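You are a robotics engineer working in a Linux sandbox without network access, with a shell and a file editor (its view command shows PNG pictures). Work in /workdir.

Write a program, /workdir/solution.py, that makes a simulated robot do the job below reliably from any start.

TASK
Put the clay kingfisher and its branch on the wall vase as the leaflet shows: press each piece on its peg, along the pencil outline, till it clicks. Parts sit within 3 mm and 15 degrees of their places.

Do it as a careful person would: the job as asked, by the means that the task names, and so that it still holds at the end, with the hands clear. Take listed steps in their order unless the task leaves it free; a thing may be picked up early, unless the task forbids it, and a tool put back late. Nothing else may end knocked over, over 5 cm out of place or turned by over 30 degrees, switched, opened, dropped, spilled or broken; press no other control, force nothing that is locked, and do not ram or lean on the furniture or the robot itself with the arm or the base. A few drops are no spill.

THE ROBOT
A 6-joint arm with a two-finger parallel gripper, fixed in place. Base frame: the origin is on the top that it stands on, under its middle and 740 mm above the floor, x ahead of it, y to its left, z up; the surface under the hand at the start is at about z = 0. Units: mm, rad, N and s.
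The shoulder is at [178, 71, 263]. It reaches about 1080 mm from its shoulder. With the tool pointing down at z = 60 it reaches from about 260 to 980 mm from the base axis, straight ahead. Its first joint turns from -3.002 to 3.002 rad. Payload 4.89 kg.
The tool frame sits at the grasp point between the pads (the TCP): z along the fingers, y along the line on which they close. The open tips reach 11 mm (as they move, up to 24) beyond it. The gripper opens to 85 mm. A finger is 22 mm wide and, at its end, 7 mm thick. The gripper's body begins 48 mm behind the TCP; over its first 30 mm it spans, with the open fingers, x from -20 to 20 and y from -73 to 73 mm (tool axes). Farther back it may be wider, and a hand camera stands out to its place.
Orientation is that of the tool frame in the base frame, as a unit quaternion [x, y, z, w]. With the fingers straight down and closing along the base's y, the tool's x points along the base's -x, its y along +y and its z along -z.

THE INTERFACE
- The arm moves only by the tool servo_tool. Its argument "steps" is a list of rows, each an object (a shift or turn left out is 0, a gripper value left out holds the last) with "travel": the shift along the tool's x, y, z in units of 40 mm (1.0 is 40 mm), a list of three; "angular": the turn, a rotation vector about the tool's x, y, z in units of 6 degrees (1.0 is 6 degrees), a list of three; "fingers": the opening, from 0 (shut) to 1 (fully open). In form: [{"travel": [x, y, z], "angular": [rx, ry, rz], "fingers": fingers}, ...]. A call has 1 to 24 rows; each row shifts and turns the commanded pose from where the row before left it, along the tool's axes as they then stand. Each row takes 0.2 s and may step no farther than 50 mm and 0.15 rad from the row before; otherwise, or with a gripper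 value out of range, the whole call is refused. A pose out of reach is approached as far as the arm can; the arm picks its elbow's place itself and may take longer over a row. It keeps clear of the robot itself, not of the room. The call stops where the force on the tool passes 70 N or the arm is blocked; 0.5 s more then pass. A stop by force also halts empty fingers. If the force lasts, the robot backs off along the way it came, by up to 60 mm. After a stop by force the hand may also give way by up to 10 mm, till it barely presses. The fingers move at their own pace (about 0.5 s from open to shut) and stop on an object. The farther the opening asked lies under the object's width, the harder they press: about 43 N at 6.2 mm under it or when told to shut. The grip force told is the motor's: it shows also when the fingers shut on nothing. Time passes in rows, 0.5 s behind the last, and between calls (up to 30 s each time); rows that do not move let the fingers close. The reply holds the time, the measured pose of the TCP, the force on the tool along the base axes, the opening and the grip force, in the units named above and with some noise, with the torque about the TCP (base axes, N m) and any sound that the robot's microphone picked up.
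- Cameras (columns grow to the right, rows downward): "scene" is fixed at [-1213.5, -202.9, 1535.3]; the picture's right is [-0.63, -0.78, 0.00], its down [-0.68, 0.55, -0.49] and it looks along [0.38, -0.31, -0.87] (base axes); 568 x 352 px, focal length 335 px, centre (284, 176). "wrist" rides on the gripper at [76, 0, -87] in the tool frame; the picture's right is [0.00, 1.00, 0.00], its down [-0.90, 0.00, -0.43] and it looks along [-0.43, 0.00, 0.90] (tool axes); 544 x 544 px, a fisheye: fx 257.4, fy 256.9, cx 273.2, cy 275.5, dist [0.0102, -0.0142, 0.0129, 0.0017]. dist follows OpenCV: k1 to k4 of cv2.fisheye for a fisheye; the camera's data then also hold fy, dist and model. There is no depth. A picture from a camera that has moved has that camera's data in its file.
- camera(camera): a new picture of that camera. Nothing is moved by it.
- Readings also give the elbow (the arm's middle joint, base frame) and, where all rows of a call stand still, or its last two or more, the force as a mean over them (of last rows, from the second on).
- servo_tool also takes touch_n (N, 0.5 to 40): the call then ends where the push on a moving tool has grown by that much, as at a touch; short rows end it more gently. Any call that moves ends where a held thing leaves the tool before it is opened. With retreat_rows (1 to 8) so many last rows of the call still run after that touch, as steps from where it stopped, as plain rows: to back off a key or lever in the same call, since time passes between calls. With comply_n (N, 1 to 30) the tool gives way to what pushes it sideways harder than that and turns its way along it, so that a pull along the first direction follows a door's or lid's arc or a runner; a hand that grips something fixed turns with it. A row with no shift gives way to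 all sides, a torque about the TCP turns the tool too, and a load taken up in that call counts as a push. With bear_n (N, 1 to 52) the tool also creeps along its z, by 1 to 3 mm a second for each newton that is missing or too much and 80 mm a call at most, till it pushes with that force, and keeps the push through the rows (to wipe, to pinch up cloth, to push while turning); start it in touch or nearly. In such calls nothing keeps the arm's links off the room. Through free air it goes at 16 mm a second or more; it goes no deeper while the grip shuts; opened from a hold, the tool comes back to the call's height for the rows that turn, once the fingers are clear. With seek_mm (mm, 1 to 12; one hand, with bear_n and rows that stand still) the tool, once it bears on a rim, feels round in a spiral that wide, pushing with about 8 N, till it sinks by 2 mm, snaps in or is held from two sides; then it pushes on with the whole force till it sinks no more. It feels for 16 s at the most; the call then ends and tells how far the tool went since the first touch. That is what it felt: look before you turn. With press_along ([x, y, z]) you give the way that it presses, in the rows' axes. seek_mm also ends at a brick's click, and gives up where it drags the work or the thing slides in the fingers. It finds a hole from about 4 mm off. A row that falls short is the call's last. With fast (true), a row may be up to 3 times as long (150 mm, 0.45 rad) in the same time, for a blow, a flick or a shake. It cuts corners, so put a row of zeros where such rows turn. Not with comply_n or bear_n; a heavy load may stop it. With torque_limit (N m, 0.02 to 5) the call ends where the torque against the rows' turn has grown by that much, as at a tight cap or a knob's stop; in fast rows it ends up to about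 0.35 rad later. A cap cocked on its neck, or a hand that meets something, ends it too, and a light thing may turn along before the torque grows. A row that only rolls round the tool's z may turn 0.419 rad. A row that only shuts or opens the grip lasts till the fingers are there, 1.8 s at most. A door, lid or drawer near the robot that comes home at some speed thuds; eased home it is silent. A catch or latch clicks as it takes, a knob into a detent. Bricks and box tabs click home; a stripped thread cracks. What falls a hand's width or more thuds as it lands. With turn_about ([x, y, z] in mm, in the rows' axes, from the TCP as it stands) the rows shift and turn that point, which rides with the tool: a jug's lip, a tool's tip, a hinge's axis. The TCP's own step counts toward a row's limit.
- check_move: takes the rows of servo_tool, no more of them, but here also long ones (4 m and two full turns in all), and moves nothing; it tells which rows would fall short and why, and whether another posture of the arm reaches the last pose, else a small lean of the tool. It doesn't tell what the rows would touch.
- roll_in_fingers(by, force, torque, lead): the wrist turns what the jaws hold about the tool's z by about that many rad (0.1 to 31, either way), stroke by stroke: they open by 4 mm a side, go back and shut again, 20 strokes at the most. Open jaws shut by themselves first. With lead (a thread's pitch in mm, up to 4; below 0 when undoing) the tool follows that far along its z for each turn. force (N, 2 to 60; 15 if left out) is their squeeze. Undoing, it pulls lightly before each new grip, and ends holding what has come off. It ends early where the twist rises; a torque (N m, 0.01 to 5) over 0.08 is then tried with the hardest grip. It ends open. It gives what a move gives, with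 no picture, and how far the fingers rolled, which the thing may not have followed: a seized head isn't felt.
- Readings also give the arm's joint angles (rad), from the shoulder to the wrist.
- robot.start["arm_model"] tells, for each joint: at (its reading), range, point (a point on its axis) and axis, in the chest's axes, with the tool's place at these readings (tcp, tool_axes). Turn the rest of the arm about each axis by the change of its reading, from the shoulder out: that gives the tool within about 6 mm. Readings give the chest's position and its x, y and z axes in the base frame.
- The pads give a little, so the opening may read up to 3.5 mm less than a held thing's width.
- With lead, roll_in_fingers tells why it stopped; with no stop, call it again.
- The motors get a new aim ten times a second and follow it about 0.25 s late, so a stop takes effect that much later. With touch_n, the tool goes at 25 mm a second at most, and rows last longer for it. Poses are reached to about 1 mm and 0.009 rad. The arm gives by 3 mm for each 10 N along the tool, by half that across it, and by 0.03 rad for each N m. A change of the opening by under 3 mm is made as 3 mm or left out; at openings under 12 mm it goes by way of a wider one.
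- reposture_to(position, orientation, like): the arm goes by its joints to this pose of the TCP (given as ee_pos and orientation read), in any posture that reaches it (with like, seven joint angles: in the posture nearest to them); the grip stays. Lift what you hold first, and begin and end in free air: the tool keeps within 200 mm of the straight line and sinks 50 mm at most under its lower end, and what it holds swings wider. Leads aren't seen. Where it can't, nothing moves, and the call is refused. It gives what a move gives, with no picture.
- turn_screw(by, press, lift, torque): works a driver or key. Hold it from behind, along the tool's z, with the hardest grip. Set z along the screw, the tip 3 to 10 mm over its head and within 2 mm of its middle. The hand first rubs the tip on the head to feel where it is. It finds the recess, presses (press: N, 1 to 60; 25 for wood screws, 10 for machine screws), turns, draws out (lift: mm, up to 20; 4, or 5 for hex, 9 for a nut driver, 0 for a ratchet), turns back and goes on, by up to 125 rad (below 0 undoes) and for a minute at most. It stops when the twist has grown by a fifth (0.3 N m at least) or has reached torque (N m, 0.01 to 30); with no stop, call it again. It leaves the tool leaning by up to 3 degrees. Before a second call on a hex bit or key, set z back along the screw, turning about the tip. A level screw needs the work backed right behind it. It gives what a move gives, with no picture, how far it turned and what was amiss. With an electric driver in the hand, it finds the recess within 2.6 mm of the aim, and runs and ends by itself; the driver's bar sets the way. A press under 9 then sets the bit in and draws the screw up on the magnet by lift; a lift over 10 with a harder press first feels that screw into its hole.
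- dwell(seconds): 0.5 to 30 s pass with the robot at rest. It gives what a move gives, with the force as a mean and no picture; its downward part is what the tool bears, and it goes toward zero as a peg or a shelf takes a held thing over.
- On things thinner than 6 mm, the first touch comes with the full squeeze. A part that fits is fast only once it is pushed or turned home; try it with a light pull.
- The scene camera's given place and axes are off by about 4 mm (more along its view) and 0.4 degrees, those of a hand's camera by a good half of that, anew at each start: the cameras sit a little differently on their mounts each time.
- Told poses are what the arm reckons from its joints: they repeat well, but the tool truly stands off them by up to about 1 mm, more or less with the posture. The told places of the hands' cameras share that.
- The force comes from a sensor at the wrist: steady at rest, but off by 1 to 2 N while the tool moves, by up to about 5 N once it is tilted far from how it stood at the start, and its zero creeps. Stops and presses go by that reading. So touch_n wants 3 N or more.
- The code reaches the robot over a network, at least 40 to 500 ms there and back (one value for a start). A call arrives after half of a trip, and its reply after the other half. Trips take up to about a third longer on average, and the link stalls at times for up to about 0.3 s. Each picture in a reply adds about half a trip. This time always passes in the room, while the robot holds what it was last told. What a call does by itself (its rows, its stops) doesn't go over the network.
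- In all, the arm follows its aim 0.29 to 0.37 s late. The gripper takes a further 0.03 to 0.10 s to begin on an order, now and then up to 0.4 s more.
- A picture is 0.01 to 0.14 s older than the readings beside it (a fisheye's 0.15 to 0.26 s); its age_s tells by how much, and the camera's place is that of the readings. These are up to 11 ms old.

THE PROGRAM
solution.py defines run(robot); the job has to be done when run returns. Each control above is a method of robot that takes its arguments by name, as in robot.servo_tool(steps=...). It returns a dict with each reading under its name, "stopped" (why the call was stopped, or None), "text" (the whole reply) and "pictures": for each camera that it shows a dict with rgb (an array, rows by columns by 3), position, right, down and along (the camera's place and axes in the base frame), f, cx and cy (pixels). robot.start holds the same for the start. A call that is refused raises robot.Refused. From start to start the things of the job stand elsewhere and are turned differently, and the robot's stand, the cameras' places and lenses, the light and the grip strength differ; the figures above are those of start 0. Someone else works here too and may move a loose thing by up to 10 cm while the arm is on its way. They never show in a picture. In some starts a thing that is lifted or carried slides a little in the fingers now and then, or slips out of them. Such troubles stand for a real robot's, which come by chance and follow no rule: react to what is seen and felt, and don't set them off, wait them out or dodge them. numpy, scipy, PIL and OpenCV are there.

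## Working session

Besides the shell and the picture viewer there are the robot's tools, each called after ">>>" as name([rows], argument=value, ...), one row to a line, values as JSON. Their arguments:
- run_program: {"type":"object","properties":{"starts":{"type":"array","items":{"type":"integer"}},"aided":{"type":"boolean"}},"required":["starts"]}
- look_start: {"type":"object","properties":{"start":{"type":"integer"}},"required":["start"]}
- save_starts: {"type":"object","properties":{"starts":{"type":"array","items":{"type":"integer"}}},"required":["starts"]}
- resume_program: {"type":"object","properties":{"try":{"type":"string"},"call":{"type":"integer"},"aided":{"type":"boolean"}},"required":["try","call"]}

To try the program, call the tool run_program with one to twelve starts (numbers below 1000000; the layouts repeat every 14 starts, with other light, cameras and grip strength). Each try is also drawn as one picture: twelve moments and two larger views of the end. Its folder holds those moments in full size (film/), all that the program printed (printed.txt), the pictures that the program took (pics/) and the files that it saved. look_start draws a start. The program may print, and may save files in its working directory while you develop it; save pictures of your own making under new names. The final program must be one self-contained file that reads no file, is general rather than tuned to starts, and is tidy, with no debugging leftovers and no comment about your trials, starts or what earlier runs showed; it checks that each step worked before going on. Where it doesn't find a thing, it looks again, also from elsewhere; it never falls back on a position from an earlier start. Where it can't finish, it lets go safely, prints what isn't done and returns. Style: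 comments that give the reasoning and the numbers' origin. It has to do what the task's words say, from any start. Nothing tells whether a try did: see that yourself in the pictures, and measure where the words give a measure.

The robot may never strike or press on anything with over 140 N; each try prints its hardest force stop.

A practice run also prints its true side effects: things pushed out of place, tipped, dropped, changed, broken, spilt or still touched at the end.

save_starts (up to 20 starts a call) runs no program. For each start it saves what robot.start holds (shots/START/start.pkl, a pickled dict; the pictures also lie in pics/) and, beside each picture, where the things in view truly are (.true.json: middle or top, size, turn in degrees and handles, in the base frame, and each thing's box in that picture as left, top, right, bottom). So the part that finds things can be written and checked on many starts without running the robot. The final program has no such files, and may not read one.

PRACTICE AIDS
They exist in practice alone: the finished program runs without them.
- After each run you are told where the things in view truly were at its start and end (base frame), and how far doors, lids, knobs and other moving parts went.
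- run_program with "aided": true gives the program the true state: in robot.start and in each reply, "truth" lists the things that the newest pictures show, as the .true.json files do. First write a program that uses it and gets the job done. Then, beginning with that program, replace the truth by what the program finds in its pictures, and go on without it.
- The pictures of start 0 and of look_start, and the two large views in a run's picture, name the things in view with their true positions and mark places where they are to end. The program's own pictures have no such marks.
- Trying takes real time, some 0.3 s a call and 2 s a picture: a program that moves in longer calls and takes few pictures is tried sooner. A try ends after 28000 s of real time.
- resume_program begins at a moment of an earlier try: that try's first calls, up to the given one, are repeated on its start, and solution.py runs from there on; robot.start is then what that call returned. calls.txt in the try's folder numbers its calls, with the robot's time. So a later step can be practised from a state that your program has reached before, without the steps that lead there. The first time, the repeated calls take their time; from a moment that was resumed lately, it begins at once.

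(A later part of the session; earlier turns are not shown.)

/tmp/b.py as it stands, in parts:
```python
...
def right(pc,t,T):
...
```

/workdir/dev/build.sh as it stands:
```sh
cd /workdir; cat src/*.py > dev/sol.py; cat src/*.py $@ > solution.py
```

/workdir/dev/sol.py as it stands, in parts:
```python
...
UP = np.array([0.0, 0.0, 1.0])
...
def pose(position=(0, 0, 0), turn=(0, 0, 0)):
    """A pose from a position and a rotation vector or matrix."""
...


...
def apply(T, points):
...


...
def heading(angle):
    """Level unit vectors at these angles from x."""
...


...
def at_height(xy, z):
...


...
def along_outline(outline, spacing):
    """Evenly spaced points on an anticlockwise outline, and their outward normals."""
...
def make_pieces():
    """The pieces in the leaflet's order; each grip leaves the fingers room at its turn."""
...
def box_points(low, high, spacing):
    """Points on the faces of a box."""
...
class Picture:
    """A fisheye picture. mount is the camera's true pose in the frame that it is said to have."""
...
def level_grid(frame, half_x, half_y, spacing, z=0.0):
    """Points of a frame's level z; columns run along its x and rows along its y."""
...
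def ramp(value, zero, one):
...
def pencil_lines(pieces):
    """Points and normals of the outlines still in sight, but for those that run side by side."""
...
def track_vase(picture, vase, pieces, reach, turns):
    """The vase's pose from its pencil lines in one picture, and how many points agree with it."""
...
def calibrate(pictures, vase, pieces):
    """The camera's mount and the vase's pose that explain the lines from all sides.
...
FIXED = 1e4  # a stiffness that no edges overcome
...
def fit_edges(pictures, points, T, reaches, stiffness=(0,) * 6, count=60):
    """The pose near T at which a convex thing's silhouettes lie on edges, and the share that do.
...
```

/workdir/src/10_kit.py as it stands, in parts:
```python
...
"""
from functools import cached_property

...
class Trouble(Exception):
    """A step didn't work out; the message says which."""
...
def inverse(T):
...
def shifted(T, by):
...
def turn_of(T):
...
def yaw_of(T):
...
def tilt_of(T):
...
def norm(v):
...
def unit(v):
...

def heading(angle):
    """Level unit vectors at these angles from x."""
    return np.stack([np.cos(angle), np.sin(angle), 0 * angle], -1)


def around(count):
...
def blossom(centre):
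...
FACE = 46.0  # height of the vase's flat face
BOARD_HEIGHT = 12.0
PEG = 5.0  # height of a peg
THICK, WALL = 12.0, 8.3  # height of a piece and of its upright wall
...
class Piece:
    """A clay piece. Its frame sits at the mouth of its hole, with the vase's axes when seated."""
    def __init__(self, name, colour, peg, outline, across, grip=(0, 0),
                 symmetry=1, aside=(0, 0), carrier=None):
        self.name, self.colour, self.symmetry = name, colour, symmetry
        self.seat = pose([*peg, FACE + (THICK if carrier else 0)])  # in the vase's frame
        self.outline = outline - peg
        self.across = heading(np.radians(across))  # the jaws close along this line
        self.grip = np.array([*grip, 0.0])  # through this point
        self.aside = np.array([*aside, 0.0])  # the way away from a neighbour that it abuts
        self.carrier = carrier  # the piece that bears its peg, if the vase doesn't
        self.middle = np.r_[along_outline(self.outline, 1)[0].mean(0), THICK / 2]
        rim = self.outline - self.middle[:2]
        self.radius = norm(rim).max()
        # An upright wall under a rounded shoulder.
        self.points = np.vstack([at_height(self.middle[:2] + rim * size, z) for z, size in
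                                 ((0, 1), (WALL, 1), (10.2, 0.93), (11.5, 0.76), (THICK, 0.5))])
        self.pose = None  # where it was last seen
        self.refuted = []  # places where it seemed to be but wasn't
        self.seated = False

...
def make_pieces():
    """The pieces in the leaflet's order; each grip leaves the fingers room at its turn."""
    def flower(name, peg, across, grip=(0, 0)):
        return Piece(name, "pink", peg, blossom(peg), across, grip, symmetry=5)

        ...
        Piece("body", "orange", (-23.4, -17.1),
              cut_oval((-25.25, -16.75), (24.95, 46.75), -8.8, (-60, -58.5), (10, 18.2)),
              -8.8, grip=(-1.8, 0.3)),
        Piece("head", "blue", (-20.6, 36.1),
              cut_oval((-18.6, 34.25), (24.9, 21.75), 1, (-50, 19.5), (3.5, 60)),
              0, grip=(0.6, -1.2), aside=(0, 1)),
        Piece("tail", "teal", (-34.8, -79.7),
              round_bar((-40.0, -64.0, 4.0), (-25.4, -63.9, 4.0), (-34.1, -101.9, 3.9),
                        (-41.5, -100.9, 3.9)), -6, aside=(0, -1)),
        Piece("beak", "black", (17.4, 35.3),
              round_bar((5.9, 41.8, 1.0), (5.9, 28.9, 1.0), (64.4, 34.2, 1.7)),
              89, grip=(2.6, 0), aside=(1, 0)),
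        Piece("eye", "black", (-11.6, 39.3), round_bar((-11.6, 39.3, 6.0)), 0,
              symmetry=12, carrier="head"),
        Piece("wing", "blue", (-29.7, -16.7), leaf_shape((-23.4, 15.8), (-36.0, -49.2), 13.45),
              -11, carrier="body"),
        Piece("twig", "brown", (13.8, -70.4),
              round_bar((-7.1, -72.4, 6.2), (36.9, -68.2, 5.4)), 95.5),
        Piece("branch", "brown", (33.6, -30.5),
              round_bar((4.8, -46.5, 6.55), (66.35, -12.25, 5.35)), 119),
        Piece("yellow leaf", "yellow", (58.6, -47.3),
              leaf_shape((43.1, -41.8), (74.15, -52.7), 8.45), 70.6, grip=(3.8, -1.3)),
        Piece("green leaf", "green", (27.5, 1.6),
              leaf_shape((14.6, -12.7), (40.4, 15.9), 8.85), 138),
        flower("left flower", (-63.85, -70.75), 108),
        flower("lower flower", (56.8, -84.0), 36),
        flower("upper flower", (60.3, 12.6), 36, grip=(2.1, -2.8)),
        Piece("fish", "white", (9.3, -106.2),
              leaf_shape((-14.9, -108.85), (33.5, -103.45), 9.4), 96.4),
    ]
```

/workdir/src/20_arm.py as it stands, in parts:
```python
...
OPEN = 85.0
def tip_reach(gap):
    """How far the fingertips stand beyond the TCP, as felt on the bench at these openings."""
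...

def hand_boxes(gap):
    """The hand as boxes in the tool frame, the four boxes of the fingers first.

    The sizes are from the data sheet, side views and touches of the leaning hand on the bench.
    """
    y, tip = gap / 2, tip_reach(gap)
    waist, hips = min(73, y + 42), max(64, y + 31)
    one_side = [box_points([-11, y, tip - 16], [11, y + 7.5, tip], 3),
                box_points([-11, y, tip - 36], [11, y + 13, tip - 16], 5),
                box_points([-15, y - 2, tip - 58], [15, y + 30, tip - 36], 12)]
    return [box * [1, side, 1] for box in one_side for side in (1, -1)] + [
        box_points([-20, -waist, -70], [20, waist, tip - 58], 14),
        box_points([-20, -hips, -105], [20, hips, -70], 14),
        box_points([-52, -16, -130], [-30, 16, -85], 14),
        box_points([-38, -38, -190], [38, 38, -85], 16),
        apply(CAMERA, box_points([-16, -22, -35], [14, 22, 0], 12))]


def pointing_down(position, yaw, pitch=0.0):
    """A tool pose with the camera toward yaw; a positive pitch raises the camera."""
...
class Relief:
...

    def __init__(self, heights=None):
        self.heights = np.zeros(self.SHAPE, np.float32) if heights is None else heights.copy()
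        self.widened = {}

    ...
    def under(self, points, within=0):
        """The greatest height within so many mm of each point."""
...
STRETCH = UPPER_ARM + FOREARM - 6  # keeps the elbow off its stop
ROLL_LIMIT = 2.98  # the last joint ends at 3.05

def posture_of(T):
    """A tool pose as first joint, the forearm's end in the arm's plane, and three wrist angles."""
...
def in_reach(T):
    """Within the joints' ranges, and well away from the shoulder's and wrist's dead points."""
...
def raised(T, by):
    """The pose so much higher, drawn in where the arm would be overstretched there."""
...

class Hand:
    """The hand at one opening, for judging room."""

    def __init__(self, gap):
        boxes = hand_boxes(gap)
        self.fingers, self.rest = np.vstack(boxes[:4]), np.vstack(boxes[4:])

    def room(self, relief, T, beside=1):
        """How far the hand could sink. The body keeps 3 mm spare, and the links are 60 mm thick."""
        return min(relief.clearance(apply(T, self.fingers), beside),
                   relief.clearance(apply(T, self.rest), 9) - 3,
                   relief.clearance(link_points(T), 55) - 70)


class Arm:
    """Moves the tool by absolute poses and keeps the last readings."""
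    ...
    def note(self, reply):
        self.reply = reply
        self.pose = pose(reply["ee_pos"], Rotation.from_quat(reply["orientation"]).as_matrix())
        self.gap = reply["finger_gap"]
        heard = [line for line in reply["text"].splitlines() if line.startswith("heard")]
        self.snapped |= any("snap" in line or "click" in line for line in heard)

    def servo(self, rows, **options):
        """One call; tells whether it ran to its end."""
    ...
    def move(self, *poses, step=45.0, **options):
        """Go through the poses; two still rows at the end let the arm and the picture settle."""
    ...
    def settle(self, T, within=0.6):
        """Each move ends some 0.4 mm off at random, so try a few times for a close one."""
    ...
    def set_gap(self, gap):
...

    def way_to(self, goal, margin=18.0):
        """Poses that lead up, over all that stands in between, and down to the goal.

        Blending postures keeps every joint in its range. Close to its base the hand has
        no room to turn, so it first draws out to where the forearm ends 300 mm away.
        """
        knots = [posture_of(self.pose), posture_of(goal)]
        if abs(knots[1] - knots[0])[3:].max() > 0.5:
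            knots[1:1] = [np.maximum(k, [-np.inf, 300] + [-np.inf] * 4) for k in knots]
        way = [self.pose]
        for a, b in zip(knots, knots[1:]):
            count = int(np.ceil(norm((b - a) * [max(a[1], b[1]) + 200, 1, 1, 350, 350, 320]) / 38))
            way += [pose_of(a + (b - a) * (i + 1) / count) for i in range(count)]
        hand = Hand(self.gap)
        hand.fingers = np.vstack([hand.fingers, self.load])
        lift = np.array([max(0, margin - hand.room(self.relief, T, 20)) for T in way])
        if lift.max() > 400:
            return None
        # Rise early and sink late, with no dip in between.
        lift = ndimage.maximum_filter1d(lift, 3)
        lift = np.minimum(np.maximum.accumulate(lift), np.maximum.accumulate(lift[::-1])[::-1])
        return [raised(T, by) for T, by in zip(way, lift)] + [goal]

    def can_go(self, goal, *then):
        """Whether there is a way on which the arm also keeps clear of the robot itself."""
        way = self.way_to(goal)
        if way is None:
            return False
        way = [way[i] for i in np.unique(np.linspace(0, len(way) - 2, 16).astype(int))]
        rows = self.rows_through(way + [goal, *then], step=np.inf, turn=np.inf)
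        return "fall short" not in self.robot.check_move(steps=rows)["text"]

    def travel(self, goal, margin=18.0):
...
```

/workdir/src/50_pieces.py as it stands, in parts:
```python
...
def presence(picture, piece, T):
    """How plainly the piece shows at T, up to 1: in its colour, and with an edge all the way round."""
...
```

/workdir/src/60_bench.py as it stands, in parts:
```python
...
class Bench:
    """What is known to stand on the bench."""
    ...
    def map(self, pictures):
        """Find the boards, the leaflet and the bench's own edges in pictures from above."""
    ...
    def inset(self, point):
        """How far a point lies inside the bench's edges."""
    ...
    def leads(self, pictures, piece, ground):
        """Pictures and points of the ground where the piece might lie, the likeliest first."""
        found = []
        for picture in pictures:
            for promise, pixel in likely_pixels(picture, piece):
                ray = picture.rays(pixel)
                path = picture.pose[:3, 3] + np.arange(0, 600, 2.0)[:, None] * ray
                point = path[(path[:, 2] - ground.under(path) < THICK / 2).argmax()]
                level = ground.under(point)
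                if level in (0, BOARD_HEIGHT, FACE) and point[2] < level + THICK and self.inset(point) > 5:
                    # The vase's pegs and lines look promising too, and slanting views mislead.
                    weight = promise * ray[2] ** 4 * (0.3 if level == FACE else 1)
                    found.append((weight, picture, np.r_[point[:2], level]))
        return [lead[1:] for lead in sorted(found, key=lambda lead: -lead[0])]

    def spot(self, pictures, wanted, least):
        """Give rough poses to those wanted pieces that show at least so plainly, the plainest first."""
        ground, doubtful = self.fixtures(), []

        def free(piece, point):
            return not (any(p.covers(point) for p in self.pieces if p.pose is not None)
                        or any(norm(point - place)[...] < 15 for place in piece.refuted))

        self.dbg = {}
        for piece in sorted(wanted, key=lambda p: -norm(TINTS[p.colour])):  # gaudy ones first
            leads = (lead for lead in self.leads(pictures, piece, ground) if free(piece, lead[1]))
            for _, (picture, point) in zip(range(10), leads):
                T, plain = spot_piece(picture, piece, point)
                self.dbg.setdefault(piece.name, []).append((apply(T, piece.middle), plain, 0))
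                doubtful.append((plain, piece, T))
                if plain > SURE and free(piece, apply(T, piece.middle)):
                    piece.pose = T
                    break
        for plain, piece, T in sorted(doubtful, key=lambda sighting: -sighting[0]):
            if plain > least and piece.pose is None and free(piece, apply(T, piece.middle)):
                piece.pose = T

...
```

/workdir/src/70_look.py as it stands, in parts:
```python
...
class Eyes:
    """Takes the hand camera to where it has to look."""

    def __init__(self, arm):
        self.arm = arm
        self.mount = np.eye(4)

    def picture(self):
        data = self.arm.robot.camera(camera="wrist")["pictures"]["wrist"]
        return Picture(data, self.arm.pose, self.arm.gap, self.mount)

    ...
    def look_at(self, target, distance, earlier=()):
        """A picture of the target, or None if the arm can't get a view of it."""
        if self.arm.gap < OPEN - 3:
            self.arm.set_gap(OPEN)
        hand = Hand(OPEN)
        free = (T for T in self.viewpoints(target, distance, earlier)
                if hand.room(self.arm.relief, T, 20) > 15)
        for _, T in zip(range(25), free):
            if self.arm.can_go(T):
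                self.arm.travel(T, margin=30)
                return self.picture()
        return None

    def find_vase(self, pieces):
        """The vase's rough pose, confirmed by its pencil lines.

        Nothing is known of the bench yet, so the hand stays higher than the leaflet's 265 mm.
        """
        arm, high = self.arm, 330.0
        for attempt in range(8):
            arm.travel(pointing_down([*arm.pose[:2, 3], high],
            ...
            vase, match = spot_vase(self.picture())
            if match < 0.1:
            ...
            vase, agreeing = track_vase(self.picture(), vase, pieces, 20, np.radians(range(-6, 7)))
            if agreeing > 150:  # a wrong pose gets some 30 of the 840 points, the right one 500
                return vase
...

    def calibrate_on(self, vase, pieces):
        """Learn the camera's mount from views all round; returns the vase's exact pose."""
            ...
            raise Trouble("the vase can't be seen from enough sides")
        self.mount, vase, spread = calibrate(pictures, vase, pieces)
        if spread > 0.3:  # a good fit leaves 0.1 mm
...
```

```bash
cd /workdir; cat > /tmp/a.py <<'E'
from ds import *
from scipy.spatial import cKDTree
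P=make_pieces()
def surf(p):
    o=along_outline(p.outline,.4)[0]-p.middle[:2];zs=np.r_[np.arange(0,8.3,.5),np.linspace(8.3,12,25)]
    return apply(p.seat,np.vstack([at_height(p.middle[:2]+o*np.interp(z,[0,8.3,10.2,11.5,12],[1,1,.93,.76,.5]),z) for z in zs]))
for i,p in enumerate(P):
    if i==0: continue
    tree=cKDTree(np.vstack([surf(q) for q in P[:i] if q.name!=p.carrier]));res=[]
    o=at_height(along_outline(p.outline,.4)[0],0)
    for pitch in (0,20,35):
        best=[]
        for u in (heading(np.radians(np.arange(0,360,18.))) if p.symmetry==5 else [p.across,-p.across]):
            v=np.cross(u,UP)
            for e in np.arange(-8,8.1,1):
                w=o[abs(o@v-e)<11]@u;R=np.c_[np.cross(u,-UP),u,-UP]@pose(turn=[0,np.radians(pitch),0])[:3,:3]
                f=np.vstack([box_points([-11,w.max(),-16],[11,w.max()+7,0],1),box_points([-11,w.min()-7,-16],[11,w.min(),0],1)])@R.T+e*v
                f[:,2]+=2.5-f[:,2].min()
                mid=f[abs(f@v)<.6]
                if not len(mid) or mid[:,2].min()>4.5: continue
                best.append((round(tree.query(f,distance_upper_bound=6)[0].min().clip(0,6),1),-abs(e),e*np.sign(u@p.across),round(np.degrees(np.arctan2(u[1],u[0])))))
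        b=max(best);res.append((b[0],*b[2:]))
    print(p.name,res)
E
dev/py /tmp/a.py; grep -v '^$' runs/006_start10/printed.txt | cut -c1-170 | head -50
```

```text
head [(6.0, 0.0, 0), (6.0, 6.0, -180), (6.0, 6.0, -180)]
tail [(6.0, -0.0, 174), (6.0, 6.0, 174), (6.0, 6.0, 174)]
beak [(6.0, 0.0, 89), (6.0, 6.0, -91), (6.0, 6.0, -91)]
eye [(6.0, 0.0, 0), (6.0, 6.0, -180), (6.0, 6.0, -180)]
wing [(6.0, -0.0, 169), (6.0, 6.0, 169), (6.0, 6.0, 169)]
twig [(6.0, 0.0, 96), (6.0, 6.0, -85), (6.0, 6.0, -85)]
branch [(6.0, 0.0, 119), (6.0, 6.0, -61), (6.0, 6.0, -61)]
yellow leaf [(6.0, 0.0, 71), (6.0, 6.0, -109), (6.0, 6.0, -109)]
green leaf [(6.0, 0.0, 138), (6.0, 6.0, -42), (6.0, 6.0, -42)]
left flower [(6.0, 0.0, 180), (6.0, 6.0, 0), (6.0, 6.0, 0)]
lower flower [(6.0, -0.0, 180), (6.0, 6.0, 180), (6.0, 6.0, 180)]
upper flower [(6.0, -0.0, 180), (6.0, 6.0, 180), (6.0, 6.0, 180)]
fish [(6.0, 0.0, 96), (6.0, 6.0, -84), (6.0, 6.0, -84)]
body off 0 seek 0
   down 7.7 [-0.1  0.1 -0.5] [0.0, 0.2, 0.2] 63.9 0.2 []
   grip 9.7 [-0.1  0.2 -0.4] [-0.1, 0.3, 0.3] 50.1 41.3 ['mean force: [-0.12, 0.24, 0.41]']
   hover 16.3 [ 0.2 -0.5 12.4] [-0.4, 0.0, -0.2] 50.1 41.6 []
   true [ 0.3 -0.4] [59.0, 75.0] 0.0 0
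STOP stopped in row 13: the force on the tool changed by as much as was asked; the commanded pose now lies on the row's line, as far along as the tool got
   touch 19.7 [-0.2 -0.2  2.5] [-1.6, -0.2, -0.9] 50.1 41.3 []
   bear10 22.0 [-0.3 -0.5  0.7] [-3.6, 2.0, 10.2] 50.1 41.1 ['mean force: [-3.46, 1.9, 8.41]']
   bear20 24.4 [-0.3 -0.6  0.6] [-6.1, 4.5, 20.2] 50.1 41.5 ['mean force: [-5.72, 4.21, 18.61]']
   bear35 26.7 [-0.3 -0.5 -2.2] [-12.7, 9.4, 34.6] 50.1 42.2 ['mean force: [-9.86, 7.73, 31.39]', 'heard: snap']
   ease 27.5 [ 0.3 -0.8 -2.4] [0.2, -0.8, 1.4] 50.1 41.9 ['heard: pop', 'stops so far: 1, the hardest at 70 N', 'stopped in row 1: the force on the tool passed its limit 
   open 28.9 [ 0.1 -0.4 -2.4] [-0.2, 0.2, 0.0] 54.9 0.0 ['mean force: [0.05, 0.03, 0.15]', 'heard: snap', 'stops so far: 1, the hardest at 70 N']
   true [-0.7 -0.4] [46.0, 63.0] 0.0 0
head off 0 seek 0
   down 41.0 [0.2 0.6 0.2] [-0.3, 0.0, 0.0] 62.1 0.2 ['stops so far: 1, the hardest at 70 N']
   grip 43.0 [0.1 0.7 0.1] [-0.5, 0.2, 0.0] 47.1 42.1 ['mean force: [-0.39, 0.07, 0.22]', 'stops so far: 1, the hardest at 70 N']
   hover 51.8 [-0.5 -0.8 11.7] [-0.4, -0.1, 0.5] 47.1 41.8 ['stops so far: 1, the hardest at 70 N']
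   true [-0.2 -0.1] [57.0, 74.0] 1.0 0
STOP stopped in row 10: the force on the tool changed by as much as was asked; the commanded pose now lies on the row's line, as far along as the tool got
   touch 54.6 [-0.   0.2  5. ] [-0.3, 0.0, 0.5] 47.1 41.2 ['stops so far: 1, the hardest at 70 N']
   bear10 56.9 [-0.   0.2  4.9] [-2.9, 1.9, 10.3] 47.1 41.7 ['mean force: [-2.75, 1.84, 9.43]', 'stops so far: 1, the hardest at 70 N']
   bear20 59.3 [0.1 0.1 4.9] [-5.3, 3.9, 20.1] 47.1 41.8 ['mean force: [-5.16, 3.75, 18.74]', 'stops so far: 1, the hardest at 70 N']
   bear35 61.6 [0.5 0.9 2.5] [-7.7, 8.8, 32.6] 47.1 41.6 ['mean force: [-8.46, 6.86, 31.94]', 'stops so far: 1, the hardest at 70 N']
   ease 63.4 [-0.  -0.2  1.4] [-2.8, -2.1, 2.7] 47.1 42.1 ['mean force: [-2.13, 0.92, 5.92]', 'stops so far: 1, the hardest at 70 N']
   open 65.2 [-0.  -0.2  1.4] [-0.2, 0.0, 0.3] 52.8 0.0 ['mean force: [-0.4, -0.11, 0.21]', 'stops so far: 1, the hardest at 70 N']
   true [-0.2 -1.1] [47.0, 64.0] 1.0 0
tail off 1 seek 0
   down 75.0 [-0.2  0.6  0.7] [-0.1, 0.4, 0.0] 33.9 0.1 ['stops so far: 1, the hardest at 70 N']
   grip 76.4 [-0.3  0.6  0.6] [-0.1, -0.6, -0.2] 21.9 41.7 ['mean force: [-0.18, -0.22, 0.16]', 'stops so far: 1, the hardest at 70 N']
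   hover 83.6 [ 0.5  0.3 12.1] [0.2, -0.1, 0.1] 21.9 41.7 ['stops so far: 1, the hardest at 70 N']
   true [0.9 0.8] [57.0, 69.0] -1.0 0
STOP stopped in row 6: the force on the tool changed by as much as was asked; the commanded pose now lies on the row's line, as far along as the tool got
   touch 85.6 [ 0.1 -0.4  9.4] [-0.9, -0.9, 0.7] 21.9 41.6 ['stops so far: 1, the hardest at 70 N']
   bear10 88.0 [-0.7 -0.7  1.5] [-4.9, -0.2, 10.7] 21.9 42.1 ['mean force: [-3.24, -1.49, 5.22]', 'stops so far: 1, the hardest at 70 N']
   bear20 90.3 [-0.9 -1.   0.9] [-7.7, -1.7, 17.8] 21.9 41.8 ['mean force: [-7.71, -0.76, 18.02]', 'stops so far: 1, the hardest at 70 N']
   bear35 92.3 [-1.1  0.4 -2.2] [3.0, -3.6, -7.4] 21.9 41.4 ['mean force: [-10.87, 1.01, 29.16]', 'heard: snap', 'stops so far: 2, the hardest at 89 N', 'stopped in row 7
   ease 94.6 [-1.9  1.1 -2.3] [-1.2, 0.8, 3.6] 21.9 42.4 ['mean force: [-0.89, 0.06, 2.12]', 'stops so far: 2, the hardest at 89 N']
   open 95.9 [-1.7  1.  -2.5] [0.9, -0.9, 2.4] 24.9 0.2 ['mean force: [0.13, -0.38, 2.28]', 'stops so far: 2, the hardest at 89 N']
   true [-2.1  0.8] [46.0, 58.0] -1.0 0
beak off 0 seek 0
   down 104.8 [ 0.5 -0.7  0. ] [-0.3, 0.2, 0.5] 27.6 0.2 ['stops so far: 2, the hardest at 89 N']
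   grip 106.1 [ 0.4 -0.8 -0.1] [-0.5, 0.0, 0.3] 14.7 41.7 ['mean force: [-0.45, 0.24, 0.65]', 'stops so far: 2, the hardest at 89 N']
   hover 111.3 [ 0.4 -0.1 12.5] [-0.3, -0.1, -0.1] 14.7 42.2 ['stops so far: 2, the hardest at 89 N']
   true [0.2 0.3] [59.0, 71.0] -1.0 0
STOP stopped in row 14: the force on the tool changed by as much as was asked; the commanded pose now lies on the row's line, as far along as the tool got
   touch 115.1 [-0.2 -0.4  1.1] [-0.4, -0.2, 0.8] 14.7 41.4 ['stops so far: 2, the hardest at 89 N']
   bear10 117.4 [-0.4 -0.3 -0.1] [-4.5, -0.3, 9.7] 14.7 42.0 ['mean force: [-3.9, 0.31, 8.49]', 'heard: snap', 'stops so far: 2, the hardest at 89 N']
   bear20 119.8 [-0.2 -0.4 -0.3] [-6.3, 1.6, 21.4] 14.7 42.0 ['mean force: [-6.16, 1.38, 18.97]', 'stops so far: 2, the hardest at 89 N']
   bear35 121.2 [ 0.7 -1.1 -2.7] [-0.1, 0.1, 2.8] 14.7 42.2 ['mean force: [-7.3, 2.39, 28.17]', 'stops so far: 3, the hardest at 89 N', 'stopped in row 4: the force on th
   ease 122.9 [ 0.7 -1.  -2.7] [-0.8, 0.5, 3.0] 14.7 41.4 ['mean force: [-0.31, 0.12, 2.07]', 'stops so far: 3, the hardest at 89 N']
```

```bash
cd /workdir; sed -i 's/tree.query(f,/tree.query(apply(p.seat,f),/' /tmp/a.py; dev/py /tmp/a.py; grep -h -i -A1 'seek [1-9]' runs/006_start10/printed.txt | head -0; grep -h -i 'felt\|spiral\|seek ' runs/006_start10/printed.txt | grep -v ' off ' | cut -c1-500 | head -4; grep -rho "heard[^']*" runs/00*/printed.txt | sort | uniq -c
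```

```text
head [(6.0, 0.0, 0), (6.0, -6.0, 0), (6.0, 6.0, -180)]
tail [(6.0, -0.0, 174), (6.0, 6.0, 174), (6.0, 6.0, 174)]
beak [(6.0, 4.0, 89), (6.0, 6.0, -91), (6.0, 7.0, -91)]
eye [(6.0, 0.0, 0), (6.0, 6.0, -180), (6.0, 6.0, -180)]
wing [(6.0, -0.0, 169), (6.0, 6.0, 169), (6.0, 6.0, 169)]
twig [(6.0, 0.0, 96), (6.0, 6.0, -85), (6.0, 6.0, -85)]
branch [(6.0, 0.0, 119), (6.0, 6.0, -61), (6.0, 6.0, -61)]
yellow leaf [(6.0, 5.0, 71), (6.0, 7.0, -109), (5.8, 8.0, -109)]
green leaf [(6.0, 0.0, 138), (5.4, 6.0, -42), (6.0, 6.0, -42)]
left flower [(6.0, 0.0, 90), (6.0, -6.0, 108), (6.0, 6.0, -90)]
lower flower [(6.0, 0.0, 72), (6.0, 6.0, -90), (6.0, 6.0, -90)]
upper flower [(1.6, -0.0, 180), (1.6, 6.0, 180), (2.3, 8.0, -144)]
fish [(6.0, 0.0, 96), (6.0, 6.0, -84), (6.0, 6.0, -84)]
   seek 177.4 [-3.2  0.4 -0.3] [-0.2, -0.1, 2.0] 12.9 41.9 ['mean force: [-1.32, 0.68, 8.5]', 'the tool went since the first touch: [-3.4, 0.3, -4.9]', 'heard: snap', 'stops so far: 3, the hardest at 89 N', 'stopped in row 5: it sank and bears again, or is held from two sides; the commanded pose is now the measured one']
   seek 219.7 [ 2.6  5.1 -2.8] [-4.3, 1.1, 7.9] 0.0 33.5 ['mean force: [-3.01, 0.57, 8.63]', 'the tool went since the first touch: [2.4, 4.7, -4.8]', 'stops so far: 3, the hardest at 89 N']
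      1 heard: pop
      5 heard: snap
```

```bash
cd /workdir; grep -n -B3 -A3 "ease" dev/e4.py | cut -c1-200; grep -n -A12 "def go\|def move" dev/base.py | cut -c1-160 | head -30; sed -n 5,14p runs/006_start10/calls.txt | cut -c1-260
```

```text
46-            for f in (10,20,35):
47-                A.take(robot.servo_tool(steps=[{}]*8,bear_n=f));say(f'bear{f}',Z)
48-                if 'click' in A.last['text']:break
49:        A.take(robot.servo_tool(steps=[{}]*5,bear_n=2));say('ease',Z)
50-        A.take(robot.servo_tool(steps=[{'fingers':(w+5)/85},{}]));say('open',Z)
51-        A.go(A.p+[0,0,30],step=10);rep(A.pic(n+'_after')['truth'])
27:    def go(s,p,R=None,fingers=None,step=45.,**k):
28-        R=s.R if R is None else R
29-        rows=s.rows(p,R,fingers,step)
30-        for i in range(0,len(rows),24):
31-            rep=s.take(s.r.servo_tool(steps=rows[i:i+24],**k))
32-            if rep['stopped']: print('STOP',rep['stopped']);break
33-        return rep
34-    def pic(s,name):
35-        rep=s.r.camera(camera='wrist')
36-        d=dict(rep['pictures']['wrist']);d['ee']=s.p.copy();d['R']=s.R.copy();d['truth']=rep.get('truth');d['gap']=s.last.get('finger_gap')
37-        pickle.dump(d,open(f'{s.n:03d}_{name}.pkl','wb'));s.n+=1
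38-        return rep
5 7.7 s servo_tool
6 9.7 s servo_tool
7 11.1 s servo_tool
8 13.2 s servo_tool
9 15.4 s servo_tool
10 16.3 s servo_tool
11 16.4 s camera
12 19.7 s servo_tool
13 22.0 s servo_tool
14 24.4 s servo_tool
```

```bash
cd /workdir; python - <<'E'
s=open('src/10_kit.py').read()
s=s.replace("89, grip=(2.6, 0)","89, grip=(6, 0)").replace("70.6, grip=(3.8, -1.3)","70.6, grip=(3.3, -1.2)")
s=s.replace('''    def flower(name, peg, across, grip=(0, 0)):
        return Piece(name, "pink", peg, blossom(peg), across, grip, symmetry=5)''','''    def flower(name, peg, across):
        return Piece(name, "pink", peg, blossom(peg), across, symmetry=5)''')
s=s.replace("(56.8, -84.0), 36)","(56.8, -84.0), 72)").replace("(60.3, 12.6), 36, grip=(2.1, -2.8))","(60.3, 12.6), 0)")
s=s.replace("-6, aside=(0, -1))","-7.5, grip=(-0.6, -4.5), aside=(0, -1))")
open('src/10_kit.py','w').write(s)

s=open('src/20_arm.py').read()
s=s.replace('''        self.gap = reply["finger_gap"]
        heard = [line for line in reply["text"].splitlines() if line.startswith("heard")]
        self.snapped |= any("snap" in line or "click" in line for line in heard)
''','''        self.gap, self.force = reply["finger_gap"], np.array(reply["wrist_force"])
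        self.listen(reply)

    def listen(self, reply):
        """A piece snaps as it goes home, and pops if it comes off again."""
        for line in reply["text"].splitlines():
            if line.startswith("heard"):
                for sound in re.findall("snap|click|pop", line):
                    self.snapped = sound != "pop"
        return reply
''')
s=s.replace('''self.robot.check_move(steps=rows)["text"]''','''self.listen(self.robot.check_move(steps=rows))["text"]''')
s=s.replace('''    def way_to(''','''    def push(self, newtons, **options):
        """Bear down along the tool, then take the load off again, so that nothing springs later."""
        self.servo([{}] * 6, bear_n=newtons, **options)
        for _ in range(3):
            if norm(self.force) > 4:
                give = self.force @ self.pose[:3, :3] * GIVE * 0.85
                self.servo([{"travel": (give / 40 / 3).tolist()}] * 3 + [{}])

    def way_to(''')
s=s.replace("ROLL_LIMIT =","GIVE = np.array([0.15, 0.15, 0.3])  # mm for each N along the tool's axes\nROLL_LIMIT =")
s=s.replace('''class Hand:
    """The hand at one opening, for judging room."""

    def __init__(self, gap):
        boxes = hand_boxes(gap)
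        self.fingers, self.rest = np.vstack(boxes[:4]), np.vstack(boxes[4:])
''','''class Hand:
    """The hand at one opening and the points of what it holds, for judging room."""

    def __init__(self, gap, *load):
        boxes = hand_boxes(round(gap))
        self.fingers, self.rest = np.vstack([*boxes[:4], *load]), np.vstack(boxes[4:])
''').replace("def hand_boxes(gap):","@cache\ndef hand_boxes(gap):").replace('''        hand = Hand(self.gap)
        hand.fingers = np.vstack([hand.fingers, self.load])
''','''        hand = Hand(self.gap, self.load)
''').replace('''    def __init__(self, heights=None):
        self.heights = np.zeros(self.SHAPE, np.float32) if heights is None else heights.copy()''','''    def __init__(self):
        self.heights = np.zeros(self.SHAPE, np.float32)''')
open('src/20_arm.py','w').write(s)
s=open('src/10_kit.py').read()
s=s.replace("from functools import cached_property","import re\nfrom functools import cache, cached_property\nfrom itertools import islice, product")
open('src/10_kit.py','w').write(s)

s=open('src/70_look.py').read()
s=s.replace('''    def __init__(self, arm):
        self.arm = arm
''','''    def __init__(self, arm, bench):
        self.arm, self.bench = arm, bench
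''').replace('''self.arm.robot.camera(camera="wrist")["pictures"]''','''self.arm.listen(self.arm.robot.camera(camera="wrist"))["pictures"]''')
s=s.replace("for _, T in zip(range(25), free):","for T in islice(free, 25):")
s=s.replace("def find_vase(self, pieces):","def find_vase(self):").replace("arm, high = self.arm, 330.0","arm, pieces, high = self.arm, self.bench.pieces, 330.0")
s=s.replace("if agreeing > 150:  # a wrong pose gets some 30 of the 840 points, the right one 500","if agreeing > 0.18 * len(pencil_lines(pieces)[0]):  # 0.04 if wrong, 0.6 if right")
s=s.replace("def calibrate_on(self, vase, pieces):","def calibrate_on(self, vase):").replace("calibrate(pictures, vase, pieces)","calibrate(pictures, vase, self.bench.pieces)")
s=s.rstrip('\n')+'''

    def survey(self):
        """Map the bench round the vase and note where the pieces lie."""
        bench, pictures = self.bench, []
        for x, y in ((0, -200), (-310, -200), (-310, 60), (0, 30), (290, 60), (290, -200)):
            place = apply(bench.vase, [x, y, 30])
            for share in (0, 0.2, 0.4):  # where the arm can't get, look from nearer the vase
                picture = self.look_at(place + share * (apply(bench.vase, [0, -150, 30]) - place), 260)
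                if picture is not None:
                    pictures.append(picture)
                    break
        bench.map(pictures)
        bench.spot(pictures, bench.pieces, 0.25)
        self.arm.relief = bench.relief()

    def search(self, piece):
        """Places to look for a piece: the whole bench, beginning round where it was last known."""
        places = level_grid(self.bench.vase, 600, 330, 150).reshape(-1, 3) + 25 * UP
        places = [place for place in places if self.bench.inset(place) > 20]
        here = self.bench.vase[:3, 3] if piece.last_known is None else piece.last_known
        start = here
        while places:
            here = places.pop(np.argmin(norm(places - here) + norm(places - start)))
            if self.arm.relief.under(here) < FACE + 3 * THICK:
                yield here

    def measure(self, piece):
        """Look from three sides where the piece is thought to be; tells whether it lies there."""
        bench, pictures = self.bench, []
        piece.last_known = piece.centre
        self.arm.relief = bench.relief()
        for count in range(1, 5):
            picture = self.look_at(piece.last_known, 150, pictures) or self.look_at(piece.last_known, 210, pictures)
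            if picture is None:
                break
            pictures.append(picture)
            if count == 1:  # it may have been moved since
                piece.pose = None
                bench.spot(pictures, [piece], 0.12)
                if piece.pose is None:
                    break
                if norm(piece.centre - piece.last_known) > 40:
                    return False
            if count >= 3:
                ground = piece.centre * [1, 1, 0] + apply(piece.pose, piece.points)[:, 2].min() * UP
                T, merit = measure_piece(pictures, piece, ground)
                if merit > (0.58 if count == 3 else 0.45) and max(presence(p, piece, T) for p in pictures) > 0.25:
                    piece.pose = laid_flat(pictures, piece, T)
                    return True
        piece.refuted.append(piece.last_known)
        piece.pose = None
        return False

    def locate(self, piece):
        """Find the piece and measure how it lies."""
        places = self.search(piece)
        for _ in range(12):
            while piece.pose is None:
                place = next(places, None)
                if place is None:
                    piece.refuted = []
                    raise Trouble("it wasn't found")
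                picture = self.look_at(place, 200)
                if picture is not None:
                    self.bench.spot([picture], [piece], 0.25)
            if self.measure(piece):
                piece.refuted = []
                return
        raise Trouble("it couldn't be made out")


'''
open('src/70_look.py','w').write(s)
s=open('src/50_pieces.py').read()
s+='''def laid_flat(pictures, piece, T):
    """The pose fitted again as level if it nearly is; a board or a peg lifts a rim by more."""
    if np.ptp(apply(T, at_height(piece.outline, 0))[:, 2]) > 4.5:
        return T
    centre, normal = apply(T, piece.middle), T[:3, 2] * np.sign(T[2, 2])
    T = pose(centre, turn_between(normal, UP)) @ shifted(T, -centre)
    return fit_edges(pictures, piece.points, T, (1.5, 1.2), (0, 0, 0, FIXED, FIXED, 0))[0]


'''
open('src/50_pieces.py','w').write(s)
s=open('src/10_kit.py').read()
s=s.replace('''def heading(''','''def turn_between(a, b):
    """The least turn that takes one unit vector to another."""
    return unit(np.cross(a, b)) * np.arccos(np.clip(a @ b, -1, 1))


def heading(''',1).replace("        self.refuted = []","        self.last_known = None  # a point to begin a search at\n        self.refuted = []")
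open('src/10_kit.py','w').write(s)
s=open('src/60_bench.py').read()
s=s.replace('''                    weight = promise * ray[2] ** 4 * (0.3 if level == FACE else 1)
''','''                    weight = promise * ray[2] ** 4 * (0.3 if level == FACE else 1)
''').replace("norm(point - place)[...] < 15","norm((point - place)[:2]) < 15").replace("for _, (picture, point) in zip(range(10), leads):","for picture, point in islice(leads, 10):")
open('src/60_bench.py','w').write(s)
E
cat > src/80_grips.py <<'E'
# ---------------------------------------------------------------- ways to hold and to lay down

PAD = 11.0  # half a finger's width
PITCHES = np.radians([0, 15, -15, 30, -30, 45, -45, -55, 60, 70])  # beyond, the hand meets the bench


class Grip:
    """A way to hold a piece: jaws that close along `across` at `through`, both in its frame.

    The middle between the two touched walls lies `depth` behind the fingertips and `offset`
    along the tool's x. The hand is pitched about the jaws' line, and that line may be turned
    out of the piece's plane by `slack`, which the squeeze puts right.
    """

    def __init__(self, contacts, across, pitch=0.0, offset=0.0, depth=2.2, slack=np.zeros(3)):
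        self.width = abs((contacts[0] - contacts[1]) @ across)
        tip = tip_reach(self.width)
        upright = pose(turn=np.c_[np.cross(across, -UP), across, -UP])
        middle, hand = contacts.mean(0) + WALL / 2 * UP, pose([-offset, 0, depth - tip])
        self.closed = pose(middle) @ upright @ pose(turn=[0, pitch, 0]) @ hand
        self.tool = pose(middle, slack) @ shifted(self.closed, -middle)
        walls = apply(inverse(self.tool), contacts[:, None] + np.linspace(0.5, WALL, 5)[:, None] * UP)
        # The share of the worse wall that lies well inside its pad.
        self.hold = ramp(np.minimum(PAD - abs(walls[..., 0]), tip - walls[..., 2]), 0, 2.5).mean(1).min()

    def opening(self, relief, T):
        """The widest opening at which the hand has room round a piece at T, or None."""
        T = T @ self.tool
        if in_reach(T) and in_reach(backed(T, 25)) and Hand(self.width).room(relief, T) > 1:
            for spare, beside in ((14, 3), (10, 2), (6, 1)):
                hand = Hand(min(OPEN, self.width + spare))
                if min(hand.room(relief, backed(T, by), beside) for by in (0, 8, 25)) > 1:
                    return min(OPEN, self.width + spare)
        return None


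def backed(T, by):
    return T @ pose(-by * UP)


def contacts_of(piece, across, through):
    """The two points of the outline that pads centred on `through` would touch."""
    rim = at_height(along_outline(piece.outline, 0.5)[0], 0)
    rim = rim[abs((rim - through) @ np.cross(across, UP)) < PAD]
    reach = rim @ across
    return np.array([rim[reach > reach.max() - 0.4].mean(0), rim[reach < reach.min() + 0.4].mean(0)])


def seating_grips(piece):
    """The upright grip that leaves the fingers room on the vase, with the camera to either side."""
    for across in (piece.across, -piece.across):
        contacts = contacts_of(piece, across, piece.grip)
        yield Grip(contacts, across, offset=(contacts.mean(0) - piece.grip) @ np.cross(across, -UP))


def moving_grips(piece):
    """For each line of the jaws and each pitch, a cost and the grips to try, the firmest first."""
    axes = piece.pose[:3, :3]
    for spin, quarter in product(around(piece.symmetry)[:5], range(4)):
        across = apply(pose(turn=(spin + quarter * np.pi / 2) * UP), piece.across)
        lean = np.arcsin(np.clip(axes[2] @ across, -1, 1))
        if abs(lean) > 0.7:
            continue
        contacts = contacts_of(piece, across, piece.middle)
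        slack = unit(np.cross(axes[2], across)) * np.clip(lean, -0.25, 0.25)
        # The pitch in the piece's frame at which the hand stands most nearly upright.
        upright = np.arctan2(-axes[2] @ np.cross(across, -UP), axes[2] @ UP)
        endwise = quarter % 2 and piece.symmetry == 1
        for pitch in PITCHES:
            grips = [Grip(contacts, across, upright + pitch, offset, depth, slack)
                     for offset, depth in product((0, 4, -4, 7, -7), (0.5, 2, 3.5, 5.5, 8))]
            grips = sorted((g for g in grips if g.hold > 0.35), key=lambda g: -round(g.hold, 1))
            if grips:
                yield 0.5 * abs(pitch) + 2 * abs(lean) + endwise * grips[0].width / 60, grips


def releases(piece, held, width):
    """Ways to let go of a piece that is at `held` in the tool frame, as cost, pitch and TCP height.

    Seen along the jaws, a piece that is let go rolls on while its middle sinks. It should end
    face up, or else on a side, from where the next turn gets it there.
    """
    angles = around(180)
    down = np.c_[-np.sin(angles), 0 * angles, np.cos(angles)]  # in the tool frame, for each pitch
    points, hand = apply(held, piece.points), Hand(width + 4)
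    heights = ((points - apply(held, piece.middle)) @ down.T).max(0)

    def rest(i):
        while (lower := min((i, i - 1, i + 1), key=lambda j: heights[j % 180])) != i:
            i = lower
        return i % 180

    for pitch in np.radians(range(-56, 72, 2)):
        i = round(pitch / angles[1])
        end = rest(i)
        if rest(i - 5) == end == rest(i + 5):  # 10 degrees of error mustn't change the outcome
            lowest = (points @ down[i]).max()
            height = max(lowest, (hand.fingers @ down[i]).max() + 1.2, (hand.rest @ down[i]).max() + 4.2)
            fall = height - lowest + heights[i] - heights[end]
            facing = -down[end] @ held[:3, 2]
            yield 3 * (1 - facing) + fall / 5 + 0.3 * abs(pitch) + max(0, heights[end] - 13), pitch, height


E
cat > src/90_job.py <<'E'
# ---------------------------------------------------------------- the job

class Job:
    def __init__(self, robot):
        self.arm, self.bench = Arm(robot), Bench(make_pieces())
        self.eyes = Eyes(self.arm, self.bench)
        self.held = self.width = None  # the held piece's pose in the tool frame, and its width

    # ---- taking and laying down

    def holding(self):
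        """The pads give by up to 3.5 mm; shut on nothing, they read under 1 mm."""
        return self.held is not None and self.arm.gap > 4

    def take(self, piece, grip):
        """Pick the piece up; tells whether the arm could get to it with this grip."""
        arm, T = self.arm, piece.pose @ grip.tool
        opening = grip.opening(arm.relief, piece.pose)
        if opening is None or not arm.can_go(backed(T, 25), T):
            return False
        arm.set_gap(opening)
        arm.travel(backed(T, 25))
        if presence(self.eyes.picture(), piece, piece.pose) < -9:
            raise Trouble("it was moved")
        arm.settle(backed(T, 13))
        if not arm.move(T, step=4, touch_n=8) and norm(arm.pose[:3, 3] - T[:3, 3]) > 2:
            raise Trouble("the fingers met something")
        arm.settle(T, within=0.9)
        self.held, self.width = inverse(grip.closed) @ inverse(inverse(T) @ arm.pose) , grip.width
        self.held = inverse(arm.pose) @ T @ inverse(grip.closed)
        arm.set_gap(0)
        arm.load = apply(self.held, piece.points)
        if abs(arm.gap - grip.width + 1) > 4:
            self.let_go(piece, opening)
            raise Trouble("the jaws didn't close on it as they should")
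        piece.pose = None
        arm.move(raised(arm.pose, 20), step=10)
        return True

    def look_in_hand(self, piece, picture):
        """Measure how the piece sits in the fingers, where it may have slid."""
        if not self.holding():
            raise Trouble("it slipped out of the fingers")
        T = self.arm.pose @ self.held
        T, share = fit_edges([picture], piece.points, T, (5, 3, 2, 1.5, 1.2), (0.3, 0.3, 4, 2, 2, 1))
        self.dbg = (inverse(self.held) @ inverse(self.arm.pose) @ T, share)
        if share > 0.3:
            self.held = inverse(self.arm.pose) @ T
        return share > 0.3

    def let_go(self, piece, opening):
        arm = self.arm
        piece.pose = arm.pose @ self.held
        self.held, arm.load = None, np.zeros((0, 3))
        arm.set_gap(opening)
        arm.move(backed(arm.pose, 28), step=7)

    def free_places(self, piece):
        """Points of bare, level ground in easy reach, the nearest to the vase's foot first."""
        bench, relief = self.bench, self.arm.relief
        places = level_grid(bench.vase, 360, 300, 30).reshape(-1, 3)
        patch = level_grid(np.eye(4), piece.radius + 40, piece.radius + 40, 5).reshape(-1, 3)
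        foot = apply(bench.vase, [0, -200, 0])
        offered = []
        for place in sorted(places, key=lambda p: norm(p - foot) + 1.5 * abs(norm(p) - 600)):
            heights = relief.under(place + patch)
            if (np.ptp(heights) == 0 and heights[0] <= BOARD_HEIGHT and bench.inset(place) > 120
                    and all(norm(place - other) > 70 for other in offered)):
                offered.append(place)
                yield place + heights[0] * UP

    def lay_down(self, piece):
        """Put the held piece on bare ground, face up if the hand can turn that far."""
        arm = self.arm
        places = list(islice(self.free_places(piece), 6))
        hand, middle = Hand(self.width + 8), apply(self.held, piece.middle)
        for (_, pitch, height), place in product(sorted(releases(piece, self.held, self.width)), places):
            poses = [pointing_down(height * UP, yaw, pitch) for yaw in around(18)]
            poses = [shifted(T, place - apply(T, middle) * [1, 1, 0]) for T in poses]
            # The hand pitches farthest when the jaws' line is square to the arm.
            poses.sort(key=lambda T: abs((T @ self.held)[:3, :3] @ piece.across @ unit(place))
                       + 0.1 * abs(posture_of(T)[5]))
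            for T in poses:
                above = shifted(T, 16 * UP)
                if (in_reach(T) and in_reach(backed(T, 28)) and hand.room(arm.relief, T) > -0.5
                        and arm.can_go(above, T, backed(T, 28))):
                    arm.travel(above)
                    arm.move(shifted(T, -0.5 * UP), step=4, touch_n=5)
                    if not self.holding():
                        raise Trouble("it slipped out of the fingers")
                    if arm.pose[2, 3] < T[2, 3] + 8:  # or else something has been put there
                        return self.let_go(piece, self.width + 10)
                    break
        raise Trouble("there is no place to lay it down")

    def move_to_better_place(self, piece):
        """Lay a piece that leans, lies face down or is hard to reach where the next grip is easy."""
        plans = []
        for cost, grips in moving_grips(piece):
            grip = next((g for g in grips if g.opening(self.arm.relief, piece.pose)), None)
            if grip is not None:
                release = min(releases(piece, inverse(grip.closed), grip.width), default=[np.inf])
                plans.append((cost + 2 * (1 - grip.hold) + release[0], grip))
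        for _, grip in sorted(plans, key=lambda plan: plan[0])[:30]:
            if self.take(piece, grip):
                self.look_in_hand(piece, self.eyes.picture())
                return self.lay_down(piece)
        raise Trouble("the fingers can't get at it")

    # ---- seating

    def take_for_seat(self, piece):
        """Pick the piece up as it is to go on the vase; tells whether that can be done as it lies."""
        if tilt_of(piece.pose) > 0.01:
            return False
        seat, lying = self.bench.vase @ piece.seat, piece.pose
        options = [(lying @ pose(turn=spin * UP), grip) for spin in around(piece.symmetry)
                   for grip in seating_grips(piece) if abs(posture_of(seat @ grip.tool)[5]) < ROLL_LIMIT - 0.15]
        options.sort(key=lambda option: sum(abs(posture_of(T @ option[1].tool)[5]) for T in (option[0], seat)))
        for piece.pose, grip in options:
            if self.take(piece, grip):
                return True
        return False

    def set_on_peg(self, piece):
        """Carry the piece to its outline, find the peg and press as hard as the grip bears."""
        arm, bench = self.arm, self.bench

        def over(height, aside=0.0):
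            return bench.vase @ piece.seat @ pose(aside * piece.aside + height * UP) @ inverse(self.held)

        arm.travel(over(17))
        picture = self.eyes.picture()
        vase, agreeing = track_vase(picture, bench.vase, bench.pieces, 5, [0])
        self.dbg2 = (inverse(bench.vase) @ vase, agreeing)
        if agreeing > 50:
            bench.vase = vase
        if not self.look_in_hand(piece, picture) or tilt_of(self.held) < np.pi - 0.2:
            raise Trouble("it has slid in the fingers")
        arm.settle(over(14, 0.8))
        arm.move(over(7.5, 0.8), step=3, touch_n=6)
        arm.settle(over(7, 0.3), within=0.5)
        self.probe(piece, 'hover')
        arm.move(over(0, 0.3), step=1.5, touch_n=4)
        self.probe(piece, 'touch')
        if arm.pose[2, 3] - over(0)[2, 3] > PEG - 2:
            arm.push(20, seek_mm=4)
            self.probe(piece, 'seek')
        elif not arm.snapped:
            arm.push(20)
            self.probe(piece, 'push')
        if not arm.snapped and arm.pose[2, 3] - over(0)[2, 3] > PEG - 2:
            raise Trouble("its hole didn't find the peg")
        self.let_go(piece, self.width + 4)

    def press_home(self, piece):
        """Press on top with the shut fingertips, beside the piece's own peg if it has one."""
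        arm = self.arm
        point = piece.seat[:3, 3] + THICK * UP
        for other in self.bench.pieces:
            if other.carrier == piece.name:
                point = other.seat[:3, 3] + 12.5 * unit(point - other.seat[:3, 3])
        T = pointing_down(apply(self.bench.vase, point) + tip_reach(0) * UP, yaw_of(arm.pose))
        arm.set_gap(0)
        arm.settle(backed(T, 8))
        arm.move(backed(T, -2), step=2, touch_n=4)
        self.probe(piece, 'top')
        for newtons in (36, 52, 52):
            if not arm.snapped:
                arm.push(newtons)
                self.probe(piece, f'press{newtons}')
        arm.move(backed(T, 25), step=8)

    def mount(self, piece):
        arm, bench = self.arm, self.bench
        self.eyes.locate(piece)
        self.probe(piece, 'located')
        arm.relief = bench.relief(without=piece)
        if not self.take_for_seat(piece):
            return self.move_to_better_place(piece)
        arm.snapped = False
        self.set_on_peg(piece)
        if not arm.snapped:
            self.press_home(piece)
        piece.seated = arm.snapped
        arm.relief = bench.relief()
        self.probe(piece, 'end')

    def recover(self, piece):
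        arm = self.arm
        if self.held is not None and not self.holding():
            piece.last_known, piece.pose = apply(arm.pose @ self.held, piece.middle), None
            self.held, arm.load = None, np.zeros((0, 3))
        arm.move(raised(arm.pose, 25), step=8)
        if self.holding():
            self.lay_down(piece)

    def do(self):
        bench, eyes = self.bench, self.eyes
        self.arm.relief = bench.relief()
        bench.vase = eyes.find_vase()
        self.arm.relief = bench.relief()
        bench.vase = eyes.calibrate_on(bench.vase)
        eyes.survey()
        for piece in bench.pieces:
            for _ in range(6):
                try:
                    self.mount(piece)
                except Trouble as trouble:
                    print(f"{piece.name}: {trouble}")
                    self.recover(piece)
                if piece.seated:
                    break


def run(robot):
    Job(robot).do()
E
cat > dev/log.py <<'E'


# ======== dev logging
import pickle, time, traceback
_NAMES={'body':'clay kingfisher body','head':'clay kingfisher head','tail':'clay kingfisher tail','beak':'clay kingfisher beak','eye':'clay kingfisher eye','wing':'clay kingfisher wing','twig':'short clay twig','branch':'long clay branch','yellow leaf':'yellow clay leaf','green leaf':'green clay leaf','fish':'clay fish'}
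_S=dict(n=0,truth=[],tag='x',vase=None,notes=[]);_LOG=open('log.txt','w')
np.set_printoptions(suppress=True,linewidth=200,legacy='1.25')
def _log(*a): _print(*a,file=_LOG,flush=True)
_print=print
def print(*a): _log('!!',*a);_S['notes'].append(' '.join(map(str,a)))
def _picture(self):
    rep=self.arm.listen(self.arm.robot.camera(camera="wrist"));d=dict(rep["pictures"]["wrist"])
    _S['truth']=rep.get('truth') or []
    d.update(tool=self.arm.pose,gap=self.arm.gap,mount=self.mount,truth=_S['truth'],tag=_S['tag'],vase=self.bench.vase,held=_S['job'].held)
    pickle.dump(d,open(f'{_S["n"]:03d}_{_S["tag"].replace(" ","-")}.pkl','wb'));_log('    pic',_S['n']);_S['n']+=1
    return Picture(d,self.arm.pose,self.arm.gap,self.mount)
Eyes.picture=_picture
_sv=Arm.servo
def _servo(self,rows,**o):
    r=_sv(self,rows,**o);rep=self.reply
    ex=[l for l in rep['text'].splitlines() if l.startswith(('heard','the tool went')) or 'reach' in l]
    _log('      %.1f'%rep['time_s'],len(rows),o or '',self.pose[:3,3].round(1),'F',self.force.round(0),'gap',self.gap,ex or '',(rep['stopped'] or '')[:70])
    if not r and not o: _log('      posture',posture_of(self.pose).round(2),rep.get('joint angles'))
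    return r
Arm.servo=_servo
def _true(piece,near):
    L=[t for t in _S['truth'] if t['name']==_NAMES.get(piece.name,'pink clay flower')]
    return min(L,key=lambda t:norm(t['centre']-near),default=None)
def _box(piece): return np.r_[(piece.outline.max(0)+piece.outline.min(0))/2,6]
def _d(T): return f'{T[:3,3].round(1)} {np.degrees(turn_of(T)).round(0)}'
def _probe(self,piece,tag):
    if tag=='located':
        t=_true(piece,piece.centre)
        _log('  located',piece.centre.round(1),'tilt %.0f yaw %.0f'%tuple(np.degrees([tilt_of(piece.pose),yaw_of(piece.pose)])),t and ('err',(apply(piece.pose,_box(piece))-t['centre']).round(1),t['tilt'],t['yaw']));return
    seat=self.bench.vase@piece.seat
    _log('  '+tag,self.held is not None and _d(inverse(seat)@self.arm.pose@self.held),self.arm.snapped)
    if tag=='hover': _log('  inhand',_d(self.dbg[0]),round(self.dbg[1],2),'vase',_d(self.dbg2[0]),self.dbg2[1])
    if tag!='hover': _S['how']=_S.get('how','')+tag[0]+tag[5:]
Job.probe=_probe
def _wrap(C,name):
    f=getattr(C,name)
    def g(self,*a,**k):
        if a and isinstance(a[0],Piece): _S['tag']=a[0].name+' '+name
        _log(name,a[0].name if a and isinstance(a[0],Piece) else '');r=f(self,*a,**k);return r
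    setattr(C,name,g)
for _n in 'mount lay_down move_to_better_place set_on_peg press_home recover'.split(): _wrap(Job,_n)
for _n in 'find_vase survey measure locate'.split(): _wrap(Eyes,_n)
_mp=measure_piece
def measure_piece(P,piece,g):
    T,m=_mp(P,piece,g);_log('  merit %.2f'%m,[round(presence(p,piece,T),2) for p in P]);return T,m
_init=Job.__init__
def _i(self,robot): _init(self,robot);_S['job']=self
Job.__init__=_i
_run=run
def run(robot):
    t0=time.process_time()
    try: _run(robot)
    except Exception: _log(traceback.format_exc());_print(traceback.format_exc()[-500:])
    j=_S['job'];_print('NOT SEATED',[p.name for p in j.bench.pieces if not p.seated],'t',j.arm.reply['time_s'],'cpu',round(time.process_time()-t0),'pics',_S['n'],_S['notes'][:12])
E
bash dev/build.sh dev/log.py; dev/py -c "import solution"
```

```text
(no output)
```

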